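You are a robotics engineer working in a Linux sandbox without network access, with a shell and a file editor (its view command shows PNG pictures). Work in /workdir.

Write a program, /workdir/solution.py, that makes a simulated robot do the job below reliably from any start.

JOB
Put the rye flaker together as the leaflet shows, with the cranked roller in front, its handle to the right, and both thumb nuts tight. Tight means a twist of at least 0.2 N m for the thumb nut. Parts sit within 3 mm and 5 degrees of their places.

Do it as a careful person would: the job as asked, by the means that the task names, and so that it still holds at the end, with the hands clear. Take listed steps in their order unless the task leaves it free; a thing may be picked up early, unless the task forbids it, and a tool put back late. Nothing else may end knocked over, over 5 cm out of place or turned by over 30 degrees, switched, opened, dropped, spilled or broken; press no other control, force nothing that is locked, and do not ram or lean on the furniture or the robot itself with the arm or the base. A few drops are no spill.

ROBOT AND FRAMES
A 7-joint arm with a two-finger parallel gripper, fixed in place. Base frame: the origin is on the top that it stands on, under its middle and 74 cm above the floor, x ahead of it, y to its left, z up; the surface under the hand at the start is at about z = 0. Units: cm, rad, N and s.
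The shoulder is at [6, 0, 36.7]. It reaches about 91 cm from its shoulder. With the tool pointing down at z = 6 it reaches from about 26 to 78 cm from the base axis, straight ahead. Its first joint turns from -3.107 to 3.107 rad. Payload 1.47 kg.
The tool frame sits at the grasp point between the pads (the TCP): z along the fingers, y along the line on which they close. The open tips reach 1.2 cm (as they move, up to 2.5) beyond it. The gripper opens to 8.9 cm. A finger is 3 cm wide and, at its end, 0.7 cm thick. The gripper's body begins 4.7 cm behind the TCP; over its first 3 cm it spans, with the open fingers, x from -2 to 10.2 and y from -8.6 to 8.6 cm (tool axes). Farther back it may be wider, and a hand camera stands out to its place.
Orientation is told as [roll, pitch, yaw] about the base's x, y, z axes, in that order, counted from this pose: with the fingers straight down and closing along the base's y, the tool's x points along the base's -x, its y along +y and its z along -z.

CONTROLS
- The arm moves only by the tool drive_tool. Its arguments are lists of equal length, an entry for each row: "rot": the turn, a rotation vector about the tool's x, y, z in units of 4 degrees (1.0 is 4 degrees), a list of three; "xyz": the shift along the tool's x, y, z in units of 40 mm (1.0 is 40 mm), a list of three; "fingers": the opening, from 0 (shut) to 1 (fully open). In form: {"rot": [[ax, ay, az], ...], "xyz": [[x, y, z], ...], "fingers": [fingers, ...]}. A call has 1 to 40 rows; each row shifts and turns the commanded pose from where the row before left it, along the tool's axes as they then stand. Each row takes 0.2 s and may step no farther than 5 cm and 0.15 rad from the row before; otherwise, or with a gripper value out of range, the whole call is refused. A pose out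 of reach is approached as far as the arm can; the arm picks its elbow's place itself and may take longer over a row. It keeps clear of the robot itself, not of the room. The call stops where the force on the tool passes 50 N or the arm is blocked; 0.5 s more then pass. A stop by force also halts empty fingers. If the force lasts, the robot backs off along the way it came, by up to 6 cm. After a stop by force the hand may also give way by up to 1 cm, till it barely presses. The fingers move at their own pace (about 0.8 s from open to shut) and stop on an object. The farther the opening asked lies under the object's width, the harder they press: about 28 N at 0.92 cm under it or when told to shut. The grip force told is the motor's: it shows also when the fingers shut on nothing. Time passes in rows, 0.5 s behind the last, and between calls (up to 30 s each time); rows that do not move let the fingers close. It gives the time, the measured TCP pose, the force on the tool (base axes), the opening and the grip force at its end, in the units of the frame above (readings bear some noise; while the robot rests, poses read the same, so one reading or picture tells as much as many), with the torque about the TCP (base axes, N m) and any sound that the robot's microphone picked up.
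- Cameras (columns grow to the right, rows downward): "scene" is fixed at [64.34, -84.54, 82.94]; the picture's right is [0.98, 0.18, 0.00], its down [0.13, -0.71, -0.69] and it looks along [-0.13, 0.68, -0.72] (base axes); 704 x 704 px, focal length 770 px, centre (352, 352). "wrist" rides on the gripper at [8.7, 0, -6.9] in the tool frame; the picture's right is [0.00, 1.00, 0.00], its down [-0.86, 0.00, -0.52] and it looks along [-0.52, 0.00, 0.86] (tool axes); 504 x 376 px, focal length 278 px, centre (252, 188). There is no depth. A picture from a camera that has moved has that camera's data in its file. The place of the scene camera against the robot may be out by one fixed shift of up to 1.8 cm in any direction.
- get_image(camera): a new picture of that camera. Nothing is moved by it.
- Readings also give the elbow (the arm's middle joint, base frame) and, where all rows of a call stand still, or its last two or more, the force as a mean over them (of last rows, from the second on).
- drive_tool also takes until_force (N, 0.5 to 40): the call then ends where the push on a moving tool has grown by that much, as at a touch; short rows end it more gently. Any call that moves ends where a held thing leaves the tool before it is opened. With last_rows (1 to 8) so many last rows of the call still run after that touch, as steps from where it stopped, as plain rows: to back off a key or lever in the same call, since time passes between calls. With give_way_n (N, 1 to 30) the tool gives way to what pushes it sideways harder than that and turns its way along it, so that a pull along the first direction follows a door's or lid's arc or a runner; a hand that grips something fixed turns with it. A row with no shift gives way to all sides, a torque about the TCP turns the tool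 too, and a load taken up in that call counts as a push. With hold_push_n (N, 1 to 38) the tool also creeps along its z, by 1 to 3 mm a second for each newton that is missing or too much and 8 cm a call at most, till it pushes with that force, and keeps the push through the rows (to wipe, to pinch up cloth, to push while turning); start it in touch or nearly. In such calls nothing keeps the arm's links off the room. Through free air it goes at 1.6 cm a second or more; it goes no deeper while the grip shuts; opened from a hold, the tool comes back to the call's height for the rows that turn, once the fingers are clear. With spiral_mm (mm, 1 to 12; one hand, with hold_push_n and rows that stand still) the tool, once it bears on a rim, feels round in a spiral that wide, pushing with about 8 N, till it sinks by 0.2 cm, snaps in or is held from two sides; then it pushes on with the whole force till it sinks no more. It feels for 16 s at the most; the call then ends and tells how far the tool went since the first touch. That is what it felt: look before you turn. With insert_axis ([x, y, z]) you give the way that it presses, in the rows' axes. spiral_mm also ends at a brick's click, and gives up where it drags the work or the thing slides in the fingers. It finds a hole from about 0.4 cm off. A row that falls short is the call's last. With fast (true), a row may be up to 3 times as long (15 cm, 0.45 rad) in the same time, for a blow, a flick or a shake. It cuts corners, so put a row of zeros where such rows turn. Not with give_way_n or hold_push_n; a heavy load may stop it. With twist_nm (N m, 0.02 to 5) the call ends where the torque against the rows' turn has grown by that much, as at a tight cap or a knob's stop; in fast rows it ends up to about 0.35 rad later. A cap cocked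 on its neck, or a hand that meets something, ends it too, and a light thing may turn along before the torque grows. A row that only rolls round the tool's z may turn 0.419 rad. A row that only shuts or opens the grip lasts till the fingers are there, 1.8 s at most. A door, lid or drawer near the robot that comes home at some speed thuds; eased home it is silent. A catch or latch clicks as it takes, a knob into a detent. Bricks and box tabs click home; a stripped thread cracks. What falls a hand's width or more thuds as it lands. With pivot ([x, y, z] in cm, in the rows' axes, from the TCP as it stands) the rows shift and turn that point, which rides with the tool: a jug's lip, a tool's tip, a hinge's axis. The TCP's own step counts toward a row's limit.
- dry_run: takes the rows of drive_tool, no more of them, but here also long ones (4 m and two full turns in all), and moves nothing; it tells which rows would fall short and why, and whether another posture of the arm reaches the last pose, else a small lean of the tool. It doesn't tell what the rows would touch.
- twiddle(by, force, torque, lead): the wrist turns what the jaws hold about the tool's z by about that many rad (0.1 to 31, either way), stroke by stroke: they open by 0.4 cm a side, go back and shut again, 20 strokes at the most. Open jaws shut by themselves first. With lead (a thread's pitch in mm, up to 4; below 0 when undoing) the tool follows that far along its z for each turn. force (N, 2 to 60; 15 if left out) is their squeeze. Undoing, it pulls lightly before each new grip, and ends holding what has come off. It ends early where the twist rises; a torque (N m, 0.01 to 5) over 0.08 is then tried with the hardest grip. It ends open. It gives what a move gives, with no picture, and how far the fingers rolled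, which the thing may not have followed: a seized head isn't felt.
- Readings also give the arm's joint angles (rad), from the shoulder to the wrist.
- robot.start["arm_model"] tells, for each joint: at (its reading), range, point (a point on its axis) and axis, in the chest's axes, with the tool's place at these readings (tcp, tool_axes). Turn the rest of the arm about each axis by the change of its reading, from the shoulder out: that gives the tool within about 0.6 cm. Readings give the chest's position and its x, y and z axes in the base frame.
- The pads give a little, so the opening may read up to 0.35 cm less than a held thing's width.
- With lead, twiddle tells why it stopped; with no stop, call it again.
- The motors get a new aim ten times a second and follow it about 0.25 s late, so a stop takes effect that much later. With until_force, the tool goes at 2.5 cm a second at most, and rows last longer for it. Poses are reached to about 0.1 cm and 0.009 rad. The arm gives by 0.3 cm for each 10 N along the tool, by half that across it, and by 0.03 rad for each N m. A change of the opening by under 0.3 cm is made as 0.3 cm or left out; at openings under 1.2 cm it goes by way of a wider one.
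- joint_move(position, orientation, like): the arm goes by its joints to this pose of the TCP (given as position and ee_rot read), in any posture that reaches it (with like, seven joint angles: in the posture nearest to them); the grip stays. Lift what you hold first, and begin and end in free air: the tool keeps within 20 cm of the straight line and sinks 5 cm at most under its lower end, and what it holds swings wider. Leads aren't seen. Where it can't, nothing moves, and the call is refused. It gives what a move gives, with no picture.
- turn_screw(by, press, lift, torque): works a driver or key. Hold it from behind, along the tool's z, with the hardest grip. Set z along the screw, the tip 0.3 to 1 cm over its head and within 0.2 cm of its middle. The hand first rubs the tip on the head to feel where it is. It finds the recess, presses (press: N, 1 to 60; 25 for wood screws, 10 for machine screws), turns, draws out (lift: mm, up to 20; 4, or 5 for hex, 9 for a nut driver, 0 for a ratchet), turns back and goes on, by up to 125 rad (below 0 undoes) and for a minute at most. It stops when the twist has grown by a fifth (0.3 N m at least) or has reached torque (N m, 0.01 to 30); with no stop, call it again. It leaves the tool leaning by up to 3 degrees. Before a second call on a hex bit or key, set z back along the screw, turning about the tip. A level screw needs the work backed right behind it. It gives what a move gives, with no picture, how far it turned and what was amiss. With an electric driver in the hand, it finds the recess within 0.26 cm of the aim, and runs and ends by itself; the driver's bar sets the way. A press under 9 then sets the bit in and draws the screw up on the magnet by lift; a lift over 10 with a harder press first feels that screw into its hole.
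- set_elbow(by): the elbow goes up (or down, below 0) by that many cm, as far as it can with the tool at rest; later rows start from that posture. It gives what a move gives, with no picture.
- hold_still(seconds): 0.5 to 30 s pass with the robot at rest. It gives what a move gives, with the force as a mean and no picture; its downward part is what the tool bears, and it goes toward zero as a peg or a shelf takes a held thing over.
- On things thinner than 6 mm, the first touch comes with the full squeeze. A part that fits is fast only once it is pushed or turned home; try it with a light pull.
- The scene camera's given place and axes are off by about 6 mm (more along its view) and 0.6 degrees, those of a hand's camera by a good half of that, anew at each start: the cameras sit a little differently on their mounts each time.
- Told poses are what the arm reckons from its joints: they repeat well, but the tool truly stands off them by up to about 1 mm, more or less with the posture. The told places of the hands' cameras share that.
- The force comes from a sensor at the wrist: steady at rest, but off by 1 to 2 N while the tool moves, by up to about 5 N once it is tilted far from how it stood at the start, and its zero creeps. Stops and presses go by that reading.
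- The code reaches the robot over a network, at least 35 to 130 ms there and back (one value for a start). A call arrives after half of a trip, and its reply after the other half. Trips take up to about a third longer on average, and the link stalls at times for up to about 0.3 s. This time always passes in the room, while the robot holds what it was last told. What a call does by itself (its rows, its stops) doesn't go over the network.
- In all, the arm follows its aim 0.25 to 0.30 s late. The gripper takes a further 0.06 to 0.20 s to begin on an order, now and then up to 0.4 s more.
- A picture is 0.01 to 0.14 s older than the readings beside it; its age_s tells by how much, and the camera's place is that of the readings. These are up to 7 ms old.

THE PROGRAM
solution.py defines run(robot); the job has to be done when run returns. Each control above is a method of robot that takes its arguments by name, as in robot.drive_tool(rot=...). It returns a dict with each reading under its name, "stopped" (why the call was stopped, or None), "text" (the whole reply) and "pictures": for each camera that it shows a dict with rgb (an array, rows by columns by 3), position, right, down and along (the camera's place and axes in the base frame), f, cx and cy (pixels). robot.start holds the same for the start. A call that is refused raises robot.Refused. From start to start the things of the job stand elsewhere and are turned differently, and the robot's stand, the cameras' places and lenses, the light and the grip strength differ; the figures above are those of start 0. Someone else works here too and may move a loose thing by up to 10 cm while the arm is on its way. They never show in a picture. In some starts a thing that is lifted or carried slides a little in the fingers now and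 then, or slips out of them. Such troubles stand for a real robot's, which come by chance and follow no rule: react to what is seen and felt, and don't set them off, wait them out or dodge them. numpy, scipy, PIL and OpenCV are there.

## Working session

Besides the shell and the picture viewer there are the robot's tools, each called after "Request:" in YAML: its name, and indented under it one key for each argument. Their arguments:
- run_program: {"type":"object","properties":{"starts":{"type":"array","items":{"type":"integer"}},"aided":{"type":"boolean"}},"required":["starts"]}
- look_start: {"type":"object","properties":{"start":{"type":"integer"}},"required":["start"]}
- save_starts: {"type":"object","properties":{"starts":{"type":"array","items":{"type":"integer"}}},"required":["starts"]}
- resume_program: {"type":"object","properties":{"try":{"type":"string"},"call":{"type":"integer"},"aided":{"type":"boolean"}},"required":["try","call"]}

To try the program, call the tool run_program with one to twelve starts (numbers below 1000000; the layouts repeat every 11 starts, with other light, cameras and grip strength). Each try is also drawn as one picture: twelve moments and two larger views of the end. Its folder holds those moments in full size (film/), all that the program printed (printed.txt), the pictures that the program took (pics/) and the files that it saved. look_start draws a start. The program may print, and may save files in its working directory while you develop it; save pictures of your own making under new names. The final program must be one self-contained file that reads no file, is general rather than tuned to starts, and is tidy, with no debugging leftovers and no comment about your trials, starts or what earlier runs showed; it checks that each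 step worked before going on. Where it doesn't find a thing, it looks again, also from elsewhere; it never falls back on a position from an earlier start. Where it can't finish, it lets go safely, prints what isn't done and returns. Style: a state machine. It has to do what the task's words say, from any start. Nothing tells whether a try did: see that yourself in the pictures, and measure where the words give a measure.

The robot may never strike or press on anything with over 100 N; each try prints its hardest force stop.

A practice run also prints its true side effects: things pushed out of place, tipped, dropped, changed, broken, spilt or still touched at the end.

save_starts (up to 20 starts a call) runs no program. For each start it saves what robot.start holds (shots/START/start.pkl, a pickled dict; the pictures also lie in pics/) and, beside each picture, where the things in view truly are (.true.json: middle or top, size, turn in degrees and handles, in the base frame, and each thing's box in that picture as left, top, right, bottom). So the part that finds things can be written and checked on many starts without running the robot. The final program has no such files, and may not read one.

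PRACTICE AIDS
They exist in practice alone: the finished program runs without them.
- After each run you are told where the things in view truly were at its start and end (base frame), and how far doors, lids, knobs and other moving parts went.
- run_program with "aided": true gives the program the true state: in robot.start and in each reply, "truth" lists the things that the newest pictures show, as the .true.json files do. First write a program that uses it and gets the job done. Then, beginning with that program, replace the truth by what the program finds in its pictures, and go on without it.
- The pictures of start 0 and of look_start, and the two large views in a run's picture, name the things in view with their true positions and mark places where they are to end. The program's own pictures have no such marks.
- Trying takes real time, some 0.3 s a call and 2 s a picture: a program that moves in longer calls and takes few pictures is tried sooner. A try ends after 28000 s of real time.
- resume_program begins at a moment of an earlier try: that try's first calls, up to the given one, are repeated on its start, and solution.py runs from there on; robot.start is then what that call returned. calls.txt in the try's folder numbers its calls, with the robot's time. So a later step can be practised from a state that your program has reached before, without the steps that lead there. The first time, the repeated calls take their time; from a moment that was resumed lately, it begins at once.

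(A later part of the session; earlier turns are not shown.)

```bash
cd /workdir && cat src/a_head.py src/b_geom.py src/c_parts.py
```

```text
"""Put the rye flaker together as its leaflet shows.

Lengths are in cm, angles in rad, forces in N. A pose is a 4 x 4 matrix in the base frame.
The parts are found by their colours and measured by fitting their edges in the hand camera's
pictures. A state machine (class Job) takes them through the leaflet's steps.
"""
import collections
import contextlib
import copy
import functools
import heapq
import itertools

import cv2
import numpy as np
from scipy import ndimage
from scipy.spatial import ConvexHull
from scipy.spatial.transform import Rotation

PI = np.pi
UP = np.array([0.0, 0.0, 1.0])


# ---------------------------------------------------------------- poses and shapes

def pose(at=(0, 0, 0), turn=None):
    T = np.eye(4)
    T[:3, 3] = at
    if turn is not None:
        T[:3, :3] = turn
    return T


def turned(vector):
    """The rotation matrix of a rotation vector."""
    return cv2.Rodrigues(np.asarray(vector, float))[0]


def turn_vector(R):
    return Rotation.from_matrix(R).as_rotvec()


def spin(axis, angle):
    """A pose that is only turned, about x, y or z (axis 0, 1 or 2)."""
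    return pose(turn=turned(np.eye(3)[axis] * angle))


def upright(x, y, yaw, z=0.0):
    return pose((x, y, z)) @ spin(2, yaw)


def inverse(T):
    return pose(-T[:3, :3].T @ T[:3, 3], T[:3, :3].T)


def placed(T, points):
    return np.asarray(points, float) @ T[:3, :3].T + T[:3, 3]


def shifted(T, by):
    return pose(T[:3, 3] + by, T[:3, :3])


def yaw_of(T):
    return np.arctan2(T[1, 0], T[0, 0])


def wrap(angle):
    return (angle + PI) % (2 * PI) - PI


def gap(A, B):
    """Distance and angle between two poses."""
    return np.linalg.norm(A[:3, 3] - B[:3, 3]), np.linalg.norm(turn_vector(A[:3, :3].T @ B[:3, :3]))


class Solid:
    """A convex body: its corners, the planes of its faces and the lines that show in a picture."""

    def __init__(self, corners, lines=(), rings=(), tube=None):
        self.corners = np.array(corners, float)
        self.planes = np.unique(np.round(ConvexHull(self.corners).equations, 5), axis=0)
        self.lines, self.rings, self.tube = list(lines), list(rings), tube


def loft(lower, upper):
    """The solid between two polygons."""
    lower, upper = np.array(lower, float), np.array(upper, float)
    lines = list(zip(lower, upper))
    for rim in (lower, upper):
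        lines += zip(rim, np.roll(rim, 1, 0))
    return Solid(np.vstack([lower, upper]), lines)


def oblong(xs, ys, z):
    return [(xs[0], ys[0], z), (xs[1], ys[0], z), (xs[1], ys[1], z), (xs[0], ys[1], z)]


def span(size):
    return (-size, size) if np.isscalar(size) else size


def box(xs, ys, zs):
    """A box; a single number stands for that far to both sides."""
    xs, ys, zs = span(xs), span(ys), span(zs)
    return loft(oblong(xs, ys, zs[0]), oblong(xs, ys, zs[1]))


def circle(centre, axis, radius, count):
    """Points on a circle, and its tangents there."""
    u = np.cross(axis, np.eye(3)[np.argmin(np.abs(axis))])
    u /= np.linalg.norm(u)
    v = np.cross(axis, u)
    a = (np.arange(count)[:, None] + 0.5) * 2 * PI / count
    return centre + radius * (np.cos(a) * u + np.sin(a) * v), np.cos(a) * v - np.sin(a) * u


def rod(start, end, radius):
    start, end = np.array(start, float), np.array(end, float)
    axis = (end - start) / np.linalg.norm(end - start)
    corners = np.vstack([circle(c, axis, radius, 12)[0] for c in (start, end)])
    return Solid(corners, rings=[(c, axis, radius) for c in (start, end)], tube=(start, end, radius))


def walls(outer, inner, zs):
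    """Four walls round an oblong hole; outer and inner are half sizes."""
    return ([box((s * inner[0], s * outer[0]), outer[1], zs) for s in (-1, 1)]
            + [box(inner[0], (s * inner[1], s * outer[1]), zs) for s in (-1, 1)])


class Shape:
    """A union of convex solids, with points along the edges that can be seen on it."""

    def __init__(self, solids, rings=(), step=0.25):
        self.solids = solids
        self.planes = np.vstack([s.planes for s in solids])
        self.first_plane = np.cumsum([0] + [len(s.planes) for s in solids[:-1]])
        self.corners = np.vstack([s.corners for s in solids])
        self.low, self.high = self.corners.min(0), self.corners.max(0)
        self.middle = (self.low + self.high) / 2
        self.radius = np.linalg.norm(self.corners - self.middle, axis=1).max()
        self.step = step
        points, tangents = [], []
        for a, b in (line for s in solids for line in s.lines):
            length = np.linalg.norm(b - a)
            count = max(1, int(length / step))
            points.append(a + (b - a) * (np.arange(count)[:, None] + 0.5) / count)
            tangents.append(np.tile((b - a) / length, (count, 1)))
        self.points, self.tangents = np.zeros((0, 3)), np.zeros((0, 3))
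        if points:
            points, tangents = np.vstack(points), np.vstack(tangents)
            keep = self.is_edge(points, tangents)
            self.points, self.tangents = points[keep], tangents[keep]
        for centre, axis, radius in list(rings) + [r for s in solids for r in s.rings]:
            points, tangents = circle(np.array(centre), np.array(axis), radius, max(16, int(2 * PI * radius / step)))
            self.points, self.tangents = np.vstack([self.points, points]), np.vstack([self.tangents, tangents])
        tubes = [np.linspace(s.corners[:12], s.corners[12:], 6).reshape(-1, 3) for s in solids if s.tube]
        self.probes = np.vstack([self.corners, self.points] + tubes)

    def filling(self):
        """Points all through its body."""
        points = np.random.default_rng(0).uniform(self.low, self.high, (3000, 3))
        return points[self.distance(points) < 0][:80]

    def distance(self, points):
        """Roughly how far points lie outside (below 0: inside)."""
        heights = points @ self.planes[:, :3].T + self.planes[:, 3]
        return np.maximum.reduceat(heights, self.first_plane, axis=1).min(1)

    def nearest(self, points, most):
        """The least distance of these points, if it is under `most`."""
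        points = points[np.all((points > self.low - most) & (points < self.high + most), axis=1)]
        return min(most, self.distance(points).min()) if len(points) else most

    def is_edge(self, points, tangents):
        """False where solids meet flush, or inside."""
        u = np.cross(tangents, np.eye(3)[np.argmin(np.abs(tangents), axis=1)])
        u /= np.linalg.norm(u, axis=1, keepdims=True)
        v = np.cross(tangents, u)
        angles = (np.arange(16) + 0.5) * PI / 8
        inside = sum(self.distance(points + 0.02 * (np.cos(a) * u + np.sin(a) * v)) < 1e-4 for a in angles)
        return (inside != 8) & (inside != 16)

    def edges(self, eye):
        """Edge points and tangents, with the outlines of the round solids as the eye has them."""
        points, tangents = [self.points], [self.tangents]
        for start, end, radius in (s.tube for s in self.solids if s.tube):
            length = np.linalg.norm(end - start)
            axis = (end - start) / length
            out = eye - start - axis * ((eye - start) @ axis)
            far = np.linalg.norm(out)
            if far > 1.2 * radius:
                count = max(2, int(length / self.step))
                along = start + (end - start) * (np.arange(count)[:, None] + 0.5) / count
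                aside = np.cross(axis, out / far) * np.sqrt(1 - (radius / far) ** 2)
                for s in (-1, 1):
                    points.append(along + radius * (s * aside + out * radius / far ** 2))
                    tangents.append(np.tile(axis, (count, 1)))
        return np.vstack(points), np.vstack(tangents)

    def crossing(self, eye, points, grown=0.0):
        """Where the rays from the eye (0) through the points (1) first enter the shape; inf if never."""
        rate = (points - eye) @ self.planes[:, :3].T
        height = self.planes[:, :3] @ eye + self.planes[:, 3] - grown
        t = -height / np.where(np.abs(rate) < 1e-9, 1e-9, rate)
        enter = np.maximum.reduceat(np.where(rate <= -1e-9, t, 0.0), self.first_plane, axis=1)
        leave = np.minimum.reduceat(np.where(rate <= -1e-9, np.inf, t), self.first_plane, axis=1)
        return np.where(enter < leave, enter, np.inf).min(1)


def apart(shape, T, other, U, most):
    """The room between two placed shapes, if it is under `most`."""
    if np.linalg.norm(placed(T, shape.middle) - placed(U, other.middle)) > shape.radius + other.radius + most:
        return most
    into = inverse(U) @ T
    return shape.nearest(placed(inverse(into), other.probes), other.nearest(placed(into, shape.probes), most))


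# ---------------------------------------------------------------- the things of the job
# The frame's axes: origin on the table between its cheeks, x to its right, -y to its front.

SIDES = (-1, 1)
FLOOR, SILL, POST_TOP, PLATE_TOP, STUD_TOP = 1.3, 6.0, 11.6, 12.4, 13.8
STUD = np.array([4.5, 5.1])
THREAD_START = 0.56  # how high over its seat a nut meets the thread
NUT_PITCH = 0.8  # mm
TIGHT, MOST_TWIST = 0.22, 0.32  # N m


def frame_shape():
    solids = [box(6.0, (-11.5, 7.0), (0, FLOOR)), box(3.6, (5.5, 6.0), (FLOOR, 3.95))]
    posts = (SILL, POST_TOP)
    for a in SIDES:
        rail = [(a * 2.87, -5.1), (a * 3.3, -6.0), (a * 3.6, -6.0), (a * 3.6, 5.5), (a * 2.87, 5.5)]
        solids += [box((a * 3.6, a * 5.2), 6.0, (FLOOR, SILL)),
                   loft([p + (FLOOR,) for p in rail], [p + (2.45,) for p in rail]),
                   rod((*(a * STUD), POST_TOP), (*(a * STUD), STUD_TOP), 0.24)]
        for b in SIDES:
            solids += [box((a * 3.6, a * 4.05), (b * 3.6, b * 4.0), posts),
                       box((a * 4.75, a * 5.2), (b * 3.6, b * 4.0), posts),
                       box((a * 4.0, a * 5.2), (b * 4.0, b * 6.0), posts),
                       box((a * 3.6, a * 4.0), (b * 4.0, b * 4.75), posts),
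                       box((a * 3.6, a * 4.0), (b * 5.25, b * 6.0), posts)]
    return Shape(solids)


def catcher_shape():
    """Its edges are rounded: only its foot, its knob and the outline of its rim show sharply."""
    sides = [((s * 2.69, -4.9), (s * 2.69, 4.9)) for s in SIDES] + [((-2.2, s * 5.39), (2.2, s * 5.39)) for s in SIDES]
    soft = [rod((*a, 3.29), (*b, 3.29), 0.11) for a, b in sides] + walls((2.78, 5.48), (2.6, 5.3), (0.3, 3.29))
    foot = Solid(box(2.69, 5.39, (0, 0.3)).corners, [np.array([(*a, 0), (*b, 0)]) for a, b in sides])
    knob = [rod((0, -5.5, 1.8), (0, -6.5, 1.8), 0.47), rod((0, -6.5, 1.8), (0, -7.45, 1.8), 0.87)]
    return Shape([Solid(solid.corners, tube=solid.tube) for solid in soft] + [foot] + knob)


def tongues(height):
    return [box(0.3, (s * 3.55, s * 3.95), (0, height)) for s in SIDES]


def bearing_shape():
    horns = [box(0.8, (s * 2.6, s * 3.55), (2.0, 3.0)) for s in SIDES]
    return Shape([box(0.8, 3.55, (0, 2.0)), box(0.8, 1.5, (2.0, 3.0))] + horns + tongues(3.0), step=0.15)


def roller_shape(cranked):
    solids = [rod((-r, 0, 0), (r, 0, 0), radius) for r, radius in ((1.5, 2.0), (3.5, 0.8))]
    solids.append(rod((-5.6, 0, 0), (6.8 if cranked else 5.6, 0, 0), 0.5))
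    if cranked:
        solids += [box((6.8, 7.2), 0.72, (-6.55, 0.7)), rod((7.2, 0, -5.85), (11.5, 0, -5.85), 0.85)]
    return Shape(solids, step=0.2)


def plate_shape():
    holes = [((*(s * STUD), 0.8), UP, 0.33) for s in SIDES]
    return Shape(walls((5.4, 6.2), (1.2, 1.9), (0, 0.8)) + walls((1.95, 2.65), (1.6, 2.3), (0.8, 2.2)), holes)


def hopper_shape():
    flare = loft(oblong(span(1.5), span(2.2), 1.7), oblong(span(2.77), span(4.57), 4.95))
    return Shape([box(1.5, 2.2, (0, 1.7)), flare] + walls((2.77, 4.57), (2.67, 4.47), (4.95, 7.2)))


def rest_shape():
    solids = [box(5.6, 6.2, (0, 0.7))] + [box((s * 3.8, s * 5.0), 5.5, (0.7, 7.25)) for s in SIDES]
    for s, k, j in itertools.product(SIDES, repeat=3):
        solids.append(box((s * 3.8, s * 5.0), (k * 3.85 + j * 0.58, k * 3.85 + j * 1.2), (7.25, 7.95)))
    return Shape(solids)


def holder_shape():
    rails = [box(5.0, (k * 2.75 + j * 0.27, k * 2.75 + j * 1.07), (0.5, 2.1)) for k in SIDES for j in SIDES]
    return Shape([box(5.0, 4.5, (0, 0.5))] + rails)


def leaflet_shape():
    """A leaning sheet on a foot; the origin is the middle of its lower edge and it faces -y."""
    side = [(0, 0), (19.3, 0), (15.1, 26.5)]
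    corners = [(s * 21.0, y, z) for s in SIDES for y, z in side]
    rim = np.array([(-21.0, 0, 0), (21.0, 0, 0), (21.0, 15.1, 26.5), (-21.0, 15.1, 26.5)])
    return Shape([Solid(corners, zip(rim, np.roll(rim, 1, 0)))], step=0.6)


SHAPES = {
    "frame": frame_shape(),
    "catcher": catcher_shape(),
    "bearing": bearing_shape(),
    "cranked roller": roller_shape(True),
    "plain roller": roller_shape(False),
    "keeper": Shape([box(0.8, 3.55, (0, 2.5))] + tongues(2.5), step=0.15),
    "panel": Shape([box(3.95, 0.2, (0, 5.6))], step=0.15),
    "plate": plate_shape(),
    "nut": Shape([rod((0, 0, 0.4), (0, 0, 1.6), 1.3), rod((0, 0, 0), (0, 0, 0.4), 0.6)],
                 [((0, 0, 1.6), UP, 0.36)], step=0.1),
    "hopper": hopper_shape(),
    "rest": rest_shape(),
    "holder": holder_shape(),
    "leaflet": leaflet_shape(),
}

COLOURS = {"frame": "wood", "rest": "wood", "holder": "wood", "leaflet": "pale", "catcher": "pale",
           "bearing": "bronze", "cranked roller": "pale", "plain roller": "pale", "keeper": "black",
           "panel": "green", "plate": "pale", "nut": "bronze", "hopper": "copper"}

# A spot of another colour that tells which way round a thing is.
MARKS = {"catcher": ("blue", (0, -7.0, 1.8)), "cranked roller": ("red", (9.4, 0, -5.85))}

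# In how many turns about its z a thing looks the same.
TURNS = dict.fromkeys(SHAPES, 2) | {"frame": 1, "leaflet": 1, "catcher": 1, "cranked roller": 1, "nut": 12}

# What a carrier holds at the start, and its slots.
CARRIED = {"rest": (("cranked roller", "plain roller"), [(0, s * 3.85, 7.8) for s in SIDES]),
           "holder": (("panel", "panel"), [(0, s * 2.75, 0.5) for s in SIDES])}
CARRIER = {kind: carrier for carrier, (kinds, _) in CARRIED.items() for kind in kinds}

# The other ways in which a part may come to lie: turned about its x or y by so many degrees, and
# how many times it has to be taken and turned from there till it is upright.
TIPPED = {"catcher": [(0, -90, 1), (1, 90, 2), (1, -90, 2), (1, 180, 2)],
          "bearing": [(1, 90, 1), (1, 180, 2)], "keeper": [(1, 90, 1)], "panel": [(0, 90, 1)],
          "cranked roller": [(0, 78.7, 1), (0, -78.7, 1)], "nut": [(1, 38, 1), (1, 90, 1), (1, 180, 2)],
          "hopper": [(1, 75.6, 1), (0, 64.4, 1), (0, 180, 2)]}


def resting(kind, turn):
    """The pose of a thing that rests on the table with this turn, its middle over the origin."""
    x, y, _ = placed(turn, SHAPES[kind].middle)
    return shifted(turn, (-x, -y, -placed(turn, SHAPES[kind].corners)[:, 2].min()))


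def ranked_lies(kind):
    return [(turns, resting(kind, spin(axis, np.radians(angle))))
            for axis, angle, turns in [(0, 0, 0)] + TIPPED.get(kind, [])]


def lies(kind):
    """The ways in which a thing can lie on the bare table."""
    return [lie for _, lie in ranked_lies(kind)[kind in ("cranked roller", "panel"):]]


def better_lies(kind, T):
    """The lies that are nearer to upright than the pose T is, and after them the one that it has."""
    if CARRIER.get(kind) == "rest":
        return [resting(kind, roll_of(kind, T))]
    ranked = ranked_lies(kind)
    ranked += [(turns, lie @ spin(2, PI)) for turns, lie in ranked if TURNS[kind] > 1 and abs(lie[2, 2]) < 0.9]
    rank, own = max(ranked, key=lambda way: way[1][2, :3] @ T[2, :3])
    return [lie for turns, lie in ranked if turns < rank] + [own]


def roll_of(kind, T):
    """How far a roller is turned about its axle: it is gripped and seated with its crank as it is."""
    return spin(0, np.arctan2(T[2, 1], T[2, 2]) * (CARRIER.get(kind) == "rest"))


def right_way_up(kind, T):
    """Of the poses in which a thing looks as at T, the most upright."""
    if kind == "plain roller":
        return T @ inverse(roll_of(kind, T))
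    if kind in ("keeper", "panel") and T[2, 2] < 0:
        return T @ pose(2 * SHAPES[kind].middle) @ spin(0, PI)
    return T


# The leaflet's steps in their order: a part, its seat in the frame's axes, and how high over
# the seat it first meets its guides.
Step = collections.namedtuple("Step", "kind seat entry")
STEPS = ([Step("catcher", (0, 0, FLOOR), 1.2)]
         + [Step("bearing", (s * 4.4, 0, SILL), 5.6) for s in SIDES]
         + [Step("cranked roller", (0, -2.05, 8.5), 1.4), Step("plain roller", (0, 2.05, 8.5), 1.4)]
         + [Step("keeper", (s * 4.4, 0, 9.0), 2.6) for s in SIDES]
         + [Step("panel", (0, s * 5.0, SILL), 5.6) for s in SIDES]
         + [Step("plate", (0, 0, POST_TOP), 2.2)]
         + [Step("nut", (*(s * STUD), PLATE_TOP), 1.4) for s in SIDES]
         + [Step("hopper", (0, 0, PLATE_TOP), 1.4)])

# Ways to pinch a part, in its own axes: the line on which the fingers close, the point between the
# pads, the width there, the lowest height for the tips on the upright part, how far the tips reach
# past the point, and how much less this way is liked.
Pinch = collections.namedtuple("Pinch", "closing point width low past cost", defaults=(1.2, 0.0))
ALONG_X, ALONG_Y, ALONG_Z = np.eye(3)
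DRUM_ENDS = Pinch(ALONG_X, (0, 0, 0), 3.0, -9, past=-1.0, cost=0.3)
DRUM = Pinch(ALONG_Y, (0, 0, 0), 4.0, -1.4, past=1.4)
PINCHES = {
    "catcher": [Pinch(ALONG_X, (0, y, 1.7), 5.6, 0.7, cost=0.1 * abs(y + 2)) for y in (-3.8, -2, 0, 2, 3.8)]
    + [Pinch(ALONG_Y, (x, y, 2.4), width, 1.2, past=0.9, cost=2)
       for x in (-0.5, 0, 0.5) for y, width in ((5.4, 0.2), (-6.4, 2.2))]
    + [Pinch(ALONG_X, (s * 2.7, y, 2.2), 0.2, 1.0, cost=2) for s in SIDES for y in (-2, 0, 2)]
    + [Pinch(ALONG_Z, (s * 2.3, y, 1.7), 3.4, 0, cost=1) for s in SIDES for y in (-3.5, -1.5, 0.5)],
    "bearing": [Pinch(ALONG_X, (0, y, 1.5), 1.6, 0.8, cost=abs(y)) for y in (0, -1.5, 1.5)]
    + [Pinch(ALONG_Y, (0, 0, 1.5), 7.9, 0.4, cost=2), Pinch(ALONG_Z, (0, 0, 1.5), 3.0, 0, cost=1)],
    "cranked roller": [DRUM, DRUM_ENDS],
    "plain roller": [DRUM, DRUM_ENDS],
    "keeper": [Pinch(ALONG_X, (0, y, 1.25), 1.6, 0.7, cost=abs(y)) for y in (0, -1.5, 1.5)]
    + [Pinch(ALONG_Y, (0, 0, 1.25), 7.9, 0.3, cost=2)]
    + [Pinch(ALONG_Z, (0, y, 1.25), 2.5, 0, cost=1 + 0.3 * abs(y)) for y in (0, -2, 2)],
    "panel": [Pinch(ALONG_Y, (x, 0, 4.9), 0.4, 4.05, cost=abs(x)) for x in (0, -1.5, 1.5)]
    + [Pinch(ALONG_X, (0, 0, 3.6), 7.9, 2.6, cost=2)]
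    + [Pinch(ALONG_Z, (x, 0, 2.8), 5.6, 0, cost=1 + 0.3 * abs(x)) for x in (0, -2, 2)],
    "plate": [Pinch(ALONG_X, (0, 0, 1.5), 3.9, 1.0), Pinch(ALONG_Y, (0, 0, 1.5), 5.3, 1.0, cost=0.1)],
    "nut": [Pinch(placed(spin(2, k * PI / 6), ALONG_X), (0, 0, 1.0), 2.6, 0.35) for k in range(6)],
    "hopper": [Pinch(ALONG_X, (0, y, 5.9), 5.54, 4.7, cost=0.5 * abs(y)) for y in (0, -2, 2)]
    + [Pinch(ALONG_Y, (0, s * 4.52, 6.3), 0.1, 5.3, cost=2) for s in SIDES]
    + [Pinch(ALONG_Y, (x, s * 4.52, 6.5), 0.1, 5.3, past=0.0, cost=3) for s in SIDES for x in (-1.2, -0.7, 0.7, 1.2)]
    + [Pinch(ALONG_X, (s * 2.72, y, 6.3), 0.1, 5.3, cost=2) for s in SIDES for y in (-2, 0, 2)]
    + [Pinch(ALONG_Y, (0, 0, 0.1), 4.4, 0, cost=3), Pinch(ALONG_X, (0, 0, 0.1), 3.0, 0, cost=3)],
}

# ---------------------------------------------------------------- the robot's own shapes

FULL_OPEN = 8.88
FINGERS_DOWN = pose(turn=np.diag([-1.0, 1.0, -1.0]))
HAND_CAMERA = pose((8.66, 0, -6.91), np.array([[0, -0.856, -0.517], [1, 0, 0], [0, -0.517, 0.856]]))
STAND = Shape([box((-14.0, 13.7), (-13.0, 22.0), (6.5, 10.0)), rod((0, 0, 0), (0, 0, 6.5), 11.2),
               rod((6, 0, 10), (6, 0, 42), 6.5)], step=0.8)


def tip_reach(width):
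    """How far the finger tips stand beyond the TCP at this opening."""
    return np.sqrt(5.5 ** 2 - (width / 2 - 0.85) ** 2) - 3.0


def slab(half_x, outline):
    return loft([(-half_x, y, z) for y, z in outline], [(half_x, y, z) for y, z in outline])


def body_shape():
    """The hand without its fingers, with the camera on its bracket."""
    camera = [(7.3, -7.9), (9.6, -6.6), (10.9, -8.7), (8.7, -10.1)]
    bracket = [(3.3, -12.3), (3.3, -11.0), (8.0, -8.3), (8.5, -9.5)]
    solids = [loft(oblong(span(2.4), span(5.0), -4.7), oblong(span(3.8), span(5.0), -15.0)),
              box((-5.6, -2.9), 1.5, (-12.0, -8.3))]
    for half_y, outline in ((1.3, camera), (0.6, bracket)):
        solids.append(loft([(x, -half_y, z) for x, z in outline], [(x, half_y, z) for x, z in outline]))
    return Shape(solids, step=0.8)


BODY = body_shape()


@functools.lru_cache(maxsize=None)
def fingers_at(width):
    h, e = width / 2, tip_reach(width)
    knuckle = [(h + 0.5, e - 4.2), (h + 1.7, e - 4.1), (h + 5.1, e - 6.6), (h + 4.3, e - 8.8), (h + 0.5, e - 5.2)]
    link = [(h + 0.5, e - 4.2), (h + 1.6, e - 5.0), (2.6, -6.8), (1.4, -6.4)]
    solids = []
    for s in SIDES:
        solids += [box(1.55, (s * h, s * (h + 0.75)), (e - 4.2, e)),
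                   box(0.95, (s * (h + 0.75), s * (h + 1.4)), (e - 4.2, e - 1.0)),
                   slab(1.3, [(s * y, z) for y, z in knuckle]),
                   slab(1.4, [(s * y, z) for y, z in link])]
    return Shape(solids, step=0.45)


def finger_shape(width):
    return fingers_at(round(float(np.clip(width, 0.1, FULL_OPEN)), 1))


def tool_pose(at, yaw, pitch=0.0, roll=0.0):
    """Fingers down, turned by yaw; a pitch above 0 swings them toward the side of the camera."""
    return pose(at) @ spin(2, yaw) @ spin(0, roll) @ spin(1, pitch) @ FINGERS_DOWN
```

```bash
cd /workdir && cat src/e_arm.py src/f_world.py
```

```text
# ---------------------------------------------------------------- the arm

class Joints:
    """Forward and inverse kinematics from the arm's model."""

    def __init__(self, start):
        model, chest = start["arm_model"], np.array(start["chest position"])
        self.zero = np.array(model["at"])
        self.points = np.array(model["point"]) + chest
        self.axes = np.array(model["axis"]) / np.linalg.norm(model["axis"], axis=1, keepdims=True)
        self.tool = pose(model["tcp"] + chest, Rotation.from_matrix(np.array(model["tool_axes"]).T).as_matrix())
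        self.shoulder = self.points[0]
        self.low, self.high = np.array(model["range"]).T + [[0.08], [-0.08]]
        self.low[1] = -0.6  # the elbow stays clear of the pole behind the arm
        self.low[3] = 0.75  # and is never quite stretched

    def forward(self, q):
        """The tool's pose, and a point and the direction of each joint's axis."""
        R, t, points, axes = np.eye(3), np.zeros(3), np.empty((7, 3)), np.empty((7, 3))
        for i in range(7):
            points[i], axes[i] = R @ self.points[i] + t, R @ self.axes[i]
            R = R @ turned(self.axes[i] * (q[i] - self.zero[i]))
            t = points[i] - R @ self.points[i]
        return pose(t, R) @ self.tool, points, axes

    def bearing(self, at):
        return np.arctan2(at[1] - self.shoulder[1], at[0] - self.shoulder[0])

    def radius(self, at):
        return np.hypot(at[0] - self.shoulder[0], at[1] - self.shoulder[1])

    def solve(self, T, near=None):
        """Joint angles for a pose, with the elbow up and the wrist unwound; None if out of reach."""
        if np.linalg.norm(T[:3, 3] - 24.7 * T[:3, 2] - self.shoulder) > 72.0:
            return None
        if near is None:
            bearing = self.bearing(T[:3, 3])
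            q = np.array([bearing, 0.4, 0, 2.0, 0, 0.7, wrap(bearing - yaw_of(T))])
        else:
            q = np.array(near, float)
        for step in range(60):
            now, points, axes = self.forward(q)
            miss = np.r_[T[:3, 3] - now[:3, 3], 25 * cv2.Rodrigues(T[:3, :3] @ now[:3, :3].T)[0].ravel()]
            if step >= 8 and np.linalg.norm(miss) < 0.01:
                break
            J = np.hstack([np.cross(axes, now[:3, 3] - points), 25 * axes]).T
            if near is None:
                q[6] = wrap(q[6])
            beyond = q - np.clip(q, self.low + 0.08, self.high - 0.08)
            weight = (np.array([0, 0, 1, 0, 0.6, 0, 0]) + 60 * (beyond != 0)) * (step < 12)
            wish = np.where(beyond != 0, -beyond, -q)
            move = np.linalg.solve(J.T @ J + np.diag(weight + 0.3), J.T @ miss + weight * wish)
            q += move * min(1, 0.4 / (np.abs(move).max() + 1e-9))
        else:
            return None
        return q if np.all((q > self.low) & (q < self.high)) and abs(q[4]) < 2.0 else None

    def balls(self, q):
        """Centres of balls of 5.5 cm radius that cover the wrist and the forearm."""
        T, points, _ = self.forward(q)
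        flange = placed(T, [(0, 0, -18.0), (0, 0, -22.0), (0, 0, -26.0)])
        return np.vstack([flange, np.linspace(points[5], points[3], 8)])


def between(A, B, share):
    turn = turn_vector(A[:3, :3].T @ B[:3, :3])
    return pose(A[:3, 3] + share * (B[:3, 3] - A[:3, 3]), A[:3, :3] @ turned(share * turn))


class Arm:
    """Drives the robot and keeps track of the pose that it was last told."""

    def __init__(self, robot):
        self.robot = robot
        self.joints = Joints(robot.start)
        self.reading = robot.start
        self.aim = self.tool
        self.opening = FULL_OPEN

    @property
    def tool(self):
        turn = Rotation.from_euler("xyz", self.reading["ee_rot"]).as_matrix()
        return pose(self.reading["position"], turn) @ FINGERS_DOWN

    @property
    def q(self):
        return np.array(self.reading["joint angles"])

    @property
    def width(self):
        return self.reading["width"]

    @property
    def force(self):
        return np.array(self.reading["ft_force"])

    @property
    def let_go(self):
        """Whether the last call ended because a held thing left the fingers."""
        return "left" in (self.reading["stopped"] or "")

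    def rows(self, poses):
        rot, xyz, last = [], [], self.aim
        for T in poses:
            step = inverse(last) @ T
            rot.append((np.degrees(turn_vector(step[:3, :3])) / 4).tolist())
            xyz.append((step[:3, 3] / 4).tolist())
            last = T
        return {"rot": rot, "xyz": xyz, "fingers": [self.opening / FULL_OPEN] * len(rot)}

    def drive(self, poses, **options):
        """Run through these poses, a row each. False if the call was stopped."""
        for first in range(0, len(poses), 40):
            part, start = poses[first:first + 40], self.aim
            self.reading = self.robot.drive_tool(**self.rows(part), **options)
            self.aim = part[-1]
            if self.reading["stopped"]:
                self.aim = self.stopped_at(start, part[-1]) if "row's line" in self.reading["stopped"] else self.tool
                return False
        return True

    def stopped_at(self, start, end):
        way = end[:3, 3] - start[:3, 3]
        return between(start, end, way @ (self.tool[:3, 3] - start[:3, 3]) / max(way @ way, 1e-9))

    def line(self, T, speed=16.0, settle=0):
        """Go straight to a pose, starting and ending softly. False if it was not reached."""
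        far, angle = gap(self.aim, T)
        count = int(np.ceil(PI / 2 * max(far / (0.2 * speed), angle / min(0.14, 0.01 * speed), 0.1)))
        shares = (1 - np.cos(np.arange(1, count + 1) * PI / count)) / 2
        if not self.drive([between(self.aim, T, s) for s in shares] + [T] * settle):
            return False
        if gap(self.tool, T)[0] > 0.7:
            self.aim = self.tool
            return False
        return True

    def feel(self, T, force, speed=2.5):
        """Go straight toward a pose till the push has grown by this force. True on a touch."""
        count = int(np.ceil(max(gap(self.aim, T)[0] / (0.2 * speed), 1)))
        return not self.drive([between(self.aim, T, (k + 1) / count) for k in range(count)], until_force=force)

    def swing(self, T, q):
        """Go by the joints. False if the robot refuses or is stopped."""
        angles = Rotation.from_matrix((T @ FINGERS_DOWN)[:3, :3]).as_euler("xyz")
        try:
            self.reading = self.robot.joint_move(position=T[:3, 3].tolist(), orientation=angles.tolist(),
                                                 like=q.tolist())
        except self.robot.Refused:
            return False
        there = not self.reading["stopped"] and gap(self.tool, T)[0] < 0.7
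        self.aim = T if there else self.tool
        return there

    def unwind(self):
        """Turn the wrist to the middle of its range and bring the elbow up; the TCP stays in its place."""
        q = self.q * (1, 1, 1, 1, 1, 1, 0)
        self.swing(self.joints.forward(q)[0], q)
        with contextlib.suppress(self.robot.Refused):
            self.reading = self.robot.set_elbow(by=20.0)
        self.aim = self.tool

    def grip(self, opening):
        self.opening = float(np.clip(opening, 0, FULL_OPEN))
        self.drive([self.aim])

    def rest(self, rows=3):
        """Stand still; gives the mean force."""
        self.drive([self.aim] * rows)
        return self.force

    def roll(self, angle, **options):
        """Turn the tool about its z. False if the call was stopped."""
        count = int(abs(angle) / 0.14) + 1
        return self.drive([self.aim @ spin(2, angle * (k + 1) / count) for k in range(count)], **options)

    def run_down(self):
        """Turn a nut some turns down its thread, stroke by stroke."""
        self.reading = self.robot.twiddle(by=22.0, force=20.0, torque=MOST_TWIST, lead=NUT_PITCH)
        self.aim, self.opening = self.tool, self.width

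    def stroke(self, at, opening):
        """Grip a nut anew with the TCP at this place and turn it on. True if it bears a tight twist."""
        self.roll(-1.5 - self.q[6])
        self.line(tool_pose(at, yaw_of(self.aim @ FINGERS_DOWN)))
        self.grip(0.0)
        self.rest(2)
        self.roll(3.0, twist_nm=TIGHT)
        tight = "torque" in (self.reading["stopped"] or "")
        if tight:
            self.roll(0.4, twist_nm=MOST_TWIST)
        self.grip(opening)
        self.rest(1)
        return tight


# ---------------------------------------------------------------- what stands where

MAP = 160  # how far the map of the table reaches from the base


class Thing:
    def __init__(self, kind, T, carrier=None):
        self.kind, self.shape, self.T = kind, SHAPES[kind], T
        self.carrier = carrier  # the rest, holder or frame that it sits in
        self.fallen = False  # it may lie in any way
        self.propped = False  # it lies on or against something

    @property
    def at(self):
        return self.T[:3, 3]

    @property
    def middle(self):
        return placed(self.T, self.shape.middle)


class World:
    """The things, the table and the walls, as far as they are known."""

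    def __init__(self, joints):
        self.joints = joints
        self.things = []
        self.seated = {}  # the part in each finished step's seat
        self.unknown = 28.0  # things that have not been recognised may stand this high
        self.table = np.zeros((0, 2))
        self.table_gaps = None
        self.rim = self.walls = np.zeros((0, 3))

    def all(self, kind):
        return [thing for thing in self.things if thing.kind == kind]

    def one(self, kind):
        return next(iter(self.all(kind)), None)

    def loose(self, kind):
        return [thing for thing in self.all(kind) if thing not in self.seated.values()]

    def missing(self):
        wanted = collections.Counter(step.kind for step in STEPS)
        return list((wanted - collections.Counter(thing.kind for thing in self.things)).elements())

    def forget(self, thing):
        self.things = [other for other in self.things if thing not in (other, other.carrier)]

    def riders(self, carrier):
        return [thing for thing in self.things if thing.carrier is carrier]

    def free_slots(self, carrier):
        """The poses in which the rest or the holder could take a part."""
        slots = [carrier.T @ pose(slot) for slot in CARRIED[carrier.kind][1]]
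        slots = [T for T in slots if all(gap(T, rider.T)[0] > 2 for rider in self.riders(carrier))]
        return [T @ spin(2, angle) for T in slots for angle in (0, PI)]

    def shapes(self, but=()):
        return [(thing.shape, thing.T) for thing in self.things if thing not in but]

    def move(self, thing, T):
        for rider in self.riders(thing):
            rider.T = T @ inverse(thing.T) @ rider.T
        thing.T = T

    def add_table(self, view):
        """Widen the known table. Till the leaflet tells where its front is, all its edges count as walls."""
        self.table = np.unique(np.round(np.vstack([self.table, view.table_points()]) * 2) / 2, axis=0)
        self.rim = self.walls = ConvexHull(self.table).equations
        unseen = np.ones((2 * MAP + 1, 2 * MAP + 1), np.uint8)
        x, y = np.clip(np.round(self.table).astype(int) + MAP, 0, 2 * MAP).T
        unseen[y, x] = 0
        self.table_gaps = cv2.distanceTransform(unseen, cv2.DIST_L2, 3)
        if self.one("leaflet"):
            self.square_walls()

    def square_walls(self):
        along, back = self.one("leaflet").T[:2, :2].T
        self.walls = np.array([(*n, -np.max(self.table @ n)) for n in (along, -along, back)])

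    def inside_rim(self, points):
        return -np.max(np.asarray(points)[..., :2] @ self.rim[:, :2].T + self.rim[:, 2], axis=-1)

    def cells(self, centre=None, radius=95.0):
        """Places on the table, a centimetre apart."""
        centre = self.joints.shoulder if centre is None else centre
        steps = np.arange(-radius, radius + 1)
        cells = np.array(np.meshgrid(steps, steps, [0.0])).reshape(3, -1).T
        cells = cells[np.linalg.norm(cells, axis=1) <= radius] + (centre[0], centre[1], 0)
        return cells[self.inside_rim(cells) > 0]

    def covered(self, points):
        """How far each point is from the nearest place where the table's top was seen."""
        return pick(self.table_gaps, points[..., :2] + MAP)

    def hides(self, eye, point, but):
        return any(shape.crossing(placed(inverse(T), eye), placed(inverse(T), [point]), 0.3)[0] < 1
                   for shape, T in self.shapes(but) + [(STAND, np.eye(4))])

    def room(self, shape, T, but=(), most=3.0):
        """The least room round a placed shape, the table left aside."""
        corners = placed(T, shape.corners)
        least = min(most, -np.max(corners[:, :2] @ self.walls[:, :2].T + self.walls[:, 2]) - 1.5)
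        for other, U in self.shapes(but) + [(STAND, np.eye(4))]:
            least = apart(shape, T, other, U, least) if least > -1 else least
        return least

    def hand_room(self, T, width, but=(), most=3.0):
        """The least room round the hand; its body is counted with a margin."""
        fingers = finger_shape(width)
        return min(self.room(fingers, T, but, most), placed(T, fingers.corners)[:, 2].min(),
                   self.room(BODY, T, but, most + 0.5) - 0.5, placed(T, BODY.corners)[:, 2].min() - 0.5)

    def arm_room(self, q, but=()):
        balls = self.joints.balls(q)
        least = min(balls[:, 2].min(), -np.max(balls[:4, :2] @ self.walls[:, :2].T + self.walls[:, 2]) - 1.5)
        for other, U in self.shapes(but):
            least = other.nearest(placed(inverse(U), balls), least)
        return least - 6.0
```

```bash
cd /workdir && cat src/g_plan.py
```

```text
# ---------------------------------------------------------------- planning grips and ways

APPROACH = 7.0  # the hand stops this far back from a grip to look
LIFT = 2.2  # a part is clear of its slot when lifted by this much
OVER_ALL = 31.0  # nothing on the table stands this high
SNUG = 0.12  # the least room that the fingers need
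STRADDLE = 2.8  # the opening that has the catcher's knob between the fingers
TURNED_DROP = 0.6  # a part that was turned over may be let go this high over the table
PITCHES = np.radians([0, 10, -10, 20, -20, 30, -30, 38, -38, 45, -45, 52, 60])
MOVES = [move for move in itertools.product((0, -1, 1), (0, -1, 1), (1, 0)) if any(move)]


class Grip:
    """A way to hold a thing: `hold` is the thing's pose in the tool's axes, `lie` how it is to be set down."""

    def __init__(self, hold, pinch, pitch, lie, turning):
        self.hold, self.width, self.lie = hold, pinch.width, lie
        self.drop = TURNED_DROP * turning
        self.cost = pinch.cost + 3.0 * abs(pitch)
        self.opening = min(self.width + 2.0, FULL_OPEN)
        self.loose = min(max(self.width + 0.9, 1.3), FULL_OPEN)
        self.place = None  # where it was planned to set the thing down

    def tool(self, T):
        """The tool's pose when the thing has the pose T."""
        return T @ inverse(self.hold)


def grips(kind, T, lie, pitches=PITCHES, dearest=np.inf):
    """The ways to grip a thing at the pose T that is to be set down in this lie, the best liked first."""
    found, up = [], T[:3, :3] @ lie[2, :3]
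    turning = up[2] < 0.85
    for pinch, side, pitch in itertools.product([p for p in PINCHES[kind] if p.cost < dearest], SIDES, pitches):
        closing = side * T[:3, :3] @ roll_of(kind, T)[:3, :3].T @ pinch.closing
        if abs(closing[2]) > 0.5 or abs(closing @ up) > 0.05:
            continue
        tool = tool_pose((0, 0, 0), np.arctan2(-closing[0], closing[1]), pitch, np.arcsin(closing[2]))
        across, _, ahead = tool[:3, :3].T
        tip = placed(T, pinch.point) + pinch.past * ahead
        floor = (pinch.low + lie[2, 3] if lie[2, 2] > 0.9 else 0.15) - TURNED_DROP * turning
        tip += up * max(0, floor + 1.55 * abs(across @ up) - placed(lie @ inverse(T), tip)[2])
        tip[2] = max(tip[2], 0.15 + 1.55 * abs(across[2]) + (pinch.width / 2 + 1.8) * abs(closing[2]))
        if ahead @ up < -0.45:
            tool = shifted(tool, tip - tip_reach(pinch.width) * ahead)
            found.append(Grip(inverse(tool) @ T, pinch, np.arccos(min(-ahead[2], -ahead @ up, 1)), lie, turning))
    return sorted(found, key=lambda grip: grip.cost)


def backed(T, by):
    """The tool drawn back along its fingers."""
    return T @ pose((0, 0, -by))


def dense(poses, step=1.5):
    """The poses and others between them."""
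    found = [poses[0]]
    for A, B in zip(poses, poses[1:]):
        count = int(np.ceil(max(gap(A, B)[0] / step, 1e-3)))
        found += [between(A, B, (k + 1) / count) for k in range(count)]
    return found


class Planner:
    def __init__(self, world):
        self.world, self.joints = world, world.joints
        self.barred = []  # tool poses that the robot would not go to
        self.snags = []  # tool poses at which something went wrong

    def posture(self, T, but=(), near=None):
        """Joint angles for a tool pose with the arm clear, or None."""
        if any(far < 2.0 and angle < 0.1 for far, angle in (gap(T, U) for U in self.barred)):
            return None
        q = self.joints.solve(T, near)
        return q if q is not None and self.world.arm_room(q, but) > 0.5 else None

    def followed(self, tools, but=()):
        """The arm's posture at the first of these tool poses, if it can go on through the rest."""
        first = q = self.posture(tools[0], but)
        for T in tools[1:]:
            q = None if q is None else self.posture(T, but, q)
        return None if q is None else first

    # ------------------------------------------------------------ taking and putting

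    def pick_cost(self, thing, T, grip, but=()):
        """What it costs to take a thing from the pose T with this grip; inf if it can't be done."""
        tool, skip = grip.tool(T), (thing, *but)
        tools = [backed(tool, APPROACH), tool, shifted(tool, LIFT * UP)]
        q = self.followed(tools, skip)
        if q is None or apart(finger_shape(grip.width + 0.6), tool, thing.shape, T, 1.0) < SNUG:
            return np.inf
        least = min(self.world.hand_room(U, grip.width, skip, 0.6) for U in tools[1:])
        for U in dense(tools[:2], 2.5):
            least = min(least, self.world.hand_room(U, grip.opening, skip, 0.6))
            if min(least, *(apart(s, U, thing.shape, T, 1.0) for s in (finger_shape(grip.opening), BODY))) < SNUG:
                return np.inf
        cramped = 1.5 * (0.6 - least) + 0.2 * (2.5 - self.world.room(BODY, tool, skip, 2.5))
        hidden = sum(self.world.hides(placed(U, HAND_CAMERA[:3, 3]), placed(T, thing.shape.middle), skip)
                     for U in tools[:2])
        failed = sum(far < APPROACH + 1 and angle < 0.25 for far, angle in (gap(tool, U) for U in self.snags))
        return cramped + 0.7 * hidden + failed + max(0.0, 1.1 - q[3]) + max(0.0, abs(q[6]) - 2.6)

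    def put_cost(self, thing, path, grip, carrier=None, but=()):
        """What it costs to lead a held thing along the path and let it go; inf if it can't be done."""
        world, skip, end = self.world, (thing, *but), grip.tool(path[-1])
        inside = (*skip, carrier, *world.riders(carrier)) if carrier else skip
        least = world.hand_room(end, grip.loose, skip, 0.5)
        for T in path[:0:-1] + dense(path, 2.5):
            least = min(least, world.hand_room(grip.tool(T), grip.width, skip, 0.5))
            if least < SNUG or world.room(thing.shape, T, inside, 0.5) < 0.4:
                return np.inf
        away = [end, shifted(end, APPROACH * UP)]
        q = self.followed([grip.tool(T) for T in path] + away[1:], skip)
        if q is None or min(world.hand_room(U, grip.loose, skip, 0.5) for U in dense(away, 2.5)) < SNUG:
            return np.inf
        return max(0.0, 0.5 - least) + max(0.0, abs(q[6]) - 2.5)

    def ways_in(self, thing, step, but=()):
        """The ways by which a part may go to its seat: a cost, and poses in the frame's axes."""
        seat, ways = pose(step.seat), []
        if step.kind == "catcher":
            stops = [stop for stop in (-5.0, -6.0, -7.7) if self.shove(stop, (thing, *but), 0.45)]
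            for start, stop in itertools.product((-11.9, -9.5, -7.7, -6.0, -5.0), stops):
                moves = ((0, start, 13.5), (0, start, 0.1), (0, stop, 0.1))
                if start <= stop:
                    ways.append((0.4 * (start + 11.9) - 0.3 * (stop + 5.0), [shifted(seat, by) for by in moves]))
        else:
            lift = STUD_TOP + 1.5 - step.seat[2] + (2.0 if "roller" in step.kind else 0.0)
            for k in range(TURNS[step.kind]):
                end = seat @ spin(2, 2 * PI * k / TURNS[step.kind]) @ roll_of(thing.kind, thing.T)
                ways.append((0.0, [shifted(end, lift * UP), end]))
        return sorted(ways, key=lambda way: way[0])

    def way_in(self, thing, ways, grip, but=()):
        """The cheapest of these ways with this grip: its cost and its poses."""
        frame, best = self.world.one("frame"), (np.inf, None)
        for extra, path in ways:
            if extra + 0.4 < best[0]:
                cost = extra + self.put_cost(thing, [frame.T @ T for T in path], grip, frame, but)
                best = min(best, (cost, path), key=lambda way: way[0])
        return best

    def seating(self, thing, step, but=()):
        """The best few grips with which the part can go into its seat, with their costs."""
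        pitches = PITCHES[np.abs(PITCHES) < {"nut": 0.01, "catcher": 0.6}.get(step.kind, 0.4)]
        lie = resting(thing.kind, roll_of(thing.kind, thing.T))
        ways, found = self.ways_in(thing, step, but), []
        for grip in grips(thing.kind, shifted(lie, 10 * UP), lie, pitches, dearest=1):
            if len(found) < 16:
                cost = grip.cost + self.way_in(thing, ways, grip, but)[0]
                found += [(cost, grip)] if np.isfinite(cost) else []
        return sorted(found, key=lambda choice: choice[0])

    def direct(self, thing, T, seating):
        """The best of the seating grips with which a thing can be taken from the pose T, or None."""
        best = (np.inf, None)
        for cost, grip in seating:
            if cost < best[0] and T[2, :3] @ grip.lie[2, :3] > 0.85:
                best = min(best, (cost + self.pick_cost(thing, T, grip), grip), key=lambda choice: choice[0])
        return best[1]

    def free_spots(self, thing):
        """Places in easy reach with room all round, the roomiest first."""
        world = self.world
        cells = world.cells(radius=60.0)[::7]
        cells = cells[np.linalg.norm(cells[:, :2] - self.joints.shoulder[:2], axis=1) > 34]
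        ring = circle(np.zeros(3), UP, thing.shape.radius + 2, 12)[0]
        bare = (world.covered(cells[:, None] + ring).max(1) < 3) & (world.covered(cells) < 2)
        room = (world.inside_rim(cells) - 5) * bare
        for shape, T in world.shapes([thing]):
            nearest = placed(T, np.clip(placed(inverse(T), cells), shape.low, shape.high))
            room = np.minimum(room, np.linalg.norm((nearest - cells)[:, :2], axis=1))
        for T in self.snags:
            room = np.minimum(room, np.linalg.norm((T[:3, 3] - cells)[:, :2], axis=1))
        merit = np.minimum(room, thing.shape.radius + 7) - 0.03 * np.linalg.norm(cells - thing.at, axis=1)
        for _ in range(4):
            best = merit.argmax()
            yield cells[best]
            merit[np.linalg.norm(cells - cells[best], axis=1) < 8] = -np.inf

    def places(self, thing, T, grip):
        """Poses in which a thing taken from T might be set down, each with the rest or holder that would take it."""
        slotted = grip.lie[:3, :3] if CARRIER.get(thing.kind) == "rest" else np.eye(3)
        if thing.kind in CARRIER and slotted[2] @ grip.lie[2, :3] > 0.9:
            for carrier in self.world.all(CARRIER[thing.kind]):
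                yield from ((slot @ pose(turn=slotted), carrier) for slot in self.world.free_slots(carrier))
            if all(lie[2, :3] @ grip.lie[2, :3] < 0.95 for lie in lies(thing.kind)):
                return
        heading = yaw_of(grip.tool(T)) - self.joints.bearing(T[:3, 3]) - yaw_of(grip.tool(grip.lie))
        for spot, turn in itertools.product(self.free_spots(thing), (0, 0.8, -0.8, 1.6, -1.6, 2.4, -2.4, PI)):
            yield upright(spot[0], spot[1], self.joints.bearing(spot) + heading + turn) @ grip.lie, None

    def parking(self, thing, T, grip, seating):
        """A place to which this grip can bring a thing from T, and from which it can go on to its seat; or None."""
        for place, carrier in self.places(thing, T, grip):
            path = [shifted(place, 5 * UP), shifted(place, grip.drop * UP * (carrier is None))]
            if np.isfinite(self.put_cost(thing, path, grip, carrier)):
                if not seating or self.direct(thing, place, seating[:6]):
                    return place, carrier
                if self.fetch(thing, place, seating, as_it_lies=False):
                    return place, carrier
        return None

    def fetch(self, thing, T, seating=(), as_it_lies=True):
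        """The best grip that takes a thing from T to a better place, or turns it more upright; or None."""
        ways = better_lies(thing.kind, T)
        for lie in ways if as_it_lies else ways[:-1]:
            choices = [(grip.cost + self.pick_cost(thing, T, grip), grip) for grip in grips(thing.kind, T, lie)]
            for cost, grip in sorted(choices, key=lambda choice: choice[0])[:8]:
                grip.place = np.isfinite(cost) and self.parking(thing, T, grip, seating)
                if grip.place:
                    return grip
        return None

    def move_for(self, step):
        """What to take next and how: a thing, a grip, and whether it is only set down elsewhere."""
        world, frame = self.world, self.world.one("frame")
        if move := self.rescue(step):
            return move
        parts = sorted(world.loose(step.kind),
                       key=lambda thing: (thing.carrier is not frame, abs(self.joints.radius(thing.at) - 45)))
        seating = self.seating(parts[0], step, parts[1:] if parts[0].carrier is frame else ())
        for thing in parts:
            if grip := self.direct(thing, thing.T, seating):
                return thing, grip, False
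        for thing in parts:
            if grip := seating and self.fetch(thing, thing.T, seating):
                return thing, grip, True
        if seating:
            others = self.in_the_way(parts[0].at, lambda away: self.can_take(parts[0], away))
        else:
            others = self.in_the_way(placed(frame.T, (0, -6, 0)), lambda away: self.seating(parts[0], step, away))
        for other in others:
            if grip := self.fetch(other, other.T):
                return other, grip, True
        return None

    def can_take(self, thing, but=()):
        return any(np.isfinite(self.pick_cost(thing, thing.T, grip, but))
                   for lie in better_lies(thing.kind, thing.T) for grip in grips(thing.kind, thing.T, lie))

    def in_the_way(self, at, works):
        """The fewest loose parts round a place without which something works."""
        loose = [thing for thing in self.world.things if thing.kind in PINCHES and not thing.carrier]
        away = sorted(loose, key=lambda thing: np.linalg.norm(thing.middle - at))[:6]
        if not works(away):
            return []
        for thing in away[::-1]:
            fewer = [other for other in away if other is not thing]
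            away = fewer if works(fewer) else away
        return away

    def rescue(self, step):
        """The move of a part that could no longer be taken once this step is done, or None."""
        world, frame = self.world, self.world.one("frame")
        near = [thing for thing in world.things if thing.kind in PINCHES and not thing.carrier
                and thing.kind != step.kind and np.linalg.norm(thing.at - frame.at) < 20]
        world.things.append(Thing(step.kind, frame.T @ pose(step.seat), frame))
        shut_in = [thing for thing in near if not self.can_take(thing)]
        world.things.pop()
        for thing in shut_in:
            if grip := self.fetch(thing, thing.T):
                return thing, grip, True
        return None

    def shove(self, out, but, margin):
        """An opening and tool poses that push the catcher home from this far out; or None.

        A finger is on each side of its knob, or else the back of the shut fingers is on the knob's end.
        """
        frame = self.world.one("frame")

        def astride(y, side, lean):
            tool = tool_pose((0, 0, 0), side * PI / 2, -side * lean)
            corner = placed(tool, (-side * 1.55, 0, tip_reach(STRADDLE)))
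            return frame.T @ shifted(tool, (0, y - 5.5, 2.6 + 3.1 * np.sin(lean)) - corner)

        def end_on(y, yaw):
            return frame.T @ tool_pose((0, y - 8.2, 2.9 + tip_reach(0.0)), yaw)

        ways = [(STRADDLE, astride(out - 0.6, side, first), astride(0.3, side, last))
                for last, first, side in itertools.product((0.33, 0.45, 0.55), (0.33, 0.15, 0.0), SIDES)]
        for opening, start, end in ways + [(0.0, end_on(out - 1.0, yaw), end_on(0.3, yaw)) for yaw in (0, PI)]:
            tools = [shifted(start, 6 * UP), start, end, backed(end, APPROACH + 2)]
            if self.followed(tools, but) is not None and self.world.hand_room(start, opening, but) > margin:
                if all(self.world.hand_room(T, opening, but, 0.5) > 0.2 for T in dense(tools)):
                    return opening, tools
        return None

    # ------------------------------------------------------------ ways through the air

    def room_at(self, T, q, width, load):
        """The least room round the arm, the hand and its load (a thing and its grip, or None)."""
        but = load[:1] if load else ()
        least = min(self.world.hand_room(T, width, but), self.world.arm_room(q, but))
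        if load:
            least = min(least, self.world.room(load[0].shape, T @ load[1].hold, but), self.lowest(T, width, load))
        return least

    @staticmethod
    def lowest(T, width, load):
        shapes = [(finger_shape(width), T), (BODY, T)] + ([(load[0].shape, T @ load[1].hold)] if load else [])
        return min(placed(U, shape.corners)[:, 2].min() for shape, U in shapes)

    def is_free(self, T, q, width, load):
        return self.lowest(T, width, load) > self.world.unknown and self.room_at(T, q, width, load) > 2.0

    def viewpoints(self, target, distance, turns=(0, 0.8, -0.8, 1.6, -1.6, 2.4, -2.4),
                   pitches=(0.45, 0.25, 0.65, 0.05, 0.85, 1.0)):
        """Free tool poses from which the camera has the target before it."""
        for turn, pitch in itertools.product(turns, pitches):
            T = tool_pose((0, 0, 0), self.joints.bearing(target) + PI + turn, pitch)
            T = shifted(T, target - placed(T @ HAND_CAMERA, (0, -0.1 * distance, distance)))
            q = self.posture(T)
            if q is not None and self.is_free(T, q, FULL_OPEN, None):
                yield T

    def lifts(self, T, q, width, load):
        """Ways up from this pose into free air, searched in small steps: cost, corners and last posture."""
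        here, top = min(self.room_at(T, q, width, load), 1.5), OVER_ALL - self.lowest(T, width, load)
        moves = MOVES[:1] + [tuple(np.round(-T[:3, 2], 2))] + MOVES[1:]
        queue, tried, found = [(0.0, 0.0, [(0, 0, 0)], (0, 0, 0), q)], set(), {}
        while queue and len(tried) < 400:
            _, cost, corners, last, near = heapq.heappop(queue)
            cell = tuple(round(2 * x) for x in corners[-1])
            if cell in tried:
                continue
            tried.add(cell)
            U, height = shifted(T, corners[-1]), corners[-1][2]
            near = self.joints.solve(U, near) if any(cell) else q
            room = -np.inf if near is None else self.room_at(U, near, width, load)
            if room < min(here, 0.6) - 0.15:
                continue
            cost += 3 * max(0.0, here - room)
            if room > 2.0 and self.lowest(U, width, load) > self.world.unknown:
                found.setdefault(round(height), (cost, [shifted(T, corner) for corner in corners], near))
                if height >= top:
                    break
            stride = 2 if room > 1.5 else 1
            for move in moves if room > 0.6 else moves[:2]:
                total = cost + stride * np.linalg.norm(move) + (move != last) * (0.5 if move == MOVES[0] else 1.5)
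                to = tuple(a + stride * b for a, b in zip(corners[-1], move))
                way = (corners[:-1] if move == last else corners) + [to]
                heapq.heappush(queue, (total - 1.8 * min(to[2], top) - 3 * min(room, 2.0), total, way, move, near))
        return list(found.values())

    def sweep_is_clear(self, start, end, width, load):
        count = int(np.abs((end - start) * (2.5, 2, 1, 1.5, 1, 1, 0.5)).max() / 0.1) + 2
        postures = np.linspace(start, end, count)
        return all(self.is_free(self.joints.forward(q)[0], q, width, load)
                   for q in postures[np.argsort(np.abs(np.arange(count) - count / 2))])

    def route(self, T, q, goal, width, load):
        """A way from the pose T to the goal: the corners and the top posture of a way up from each."""
        q_goal = self.joints.solve(goal)
        if q_goal is None:
            return None
        pairs = itertools.product(self.lifts(T, q, width, load), self.lifts(goal, q_goal, width, load))
        for (_, up, q_start), (_, down, q_end) in sorted(pairs, key=lambda pair: pair[0][0] + pair[1][0]):
            if self.sweep_is_clear(q_start, q_end, width, load):
                return up, q_start, down, q_end
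        return None
```

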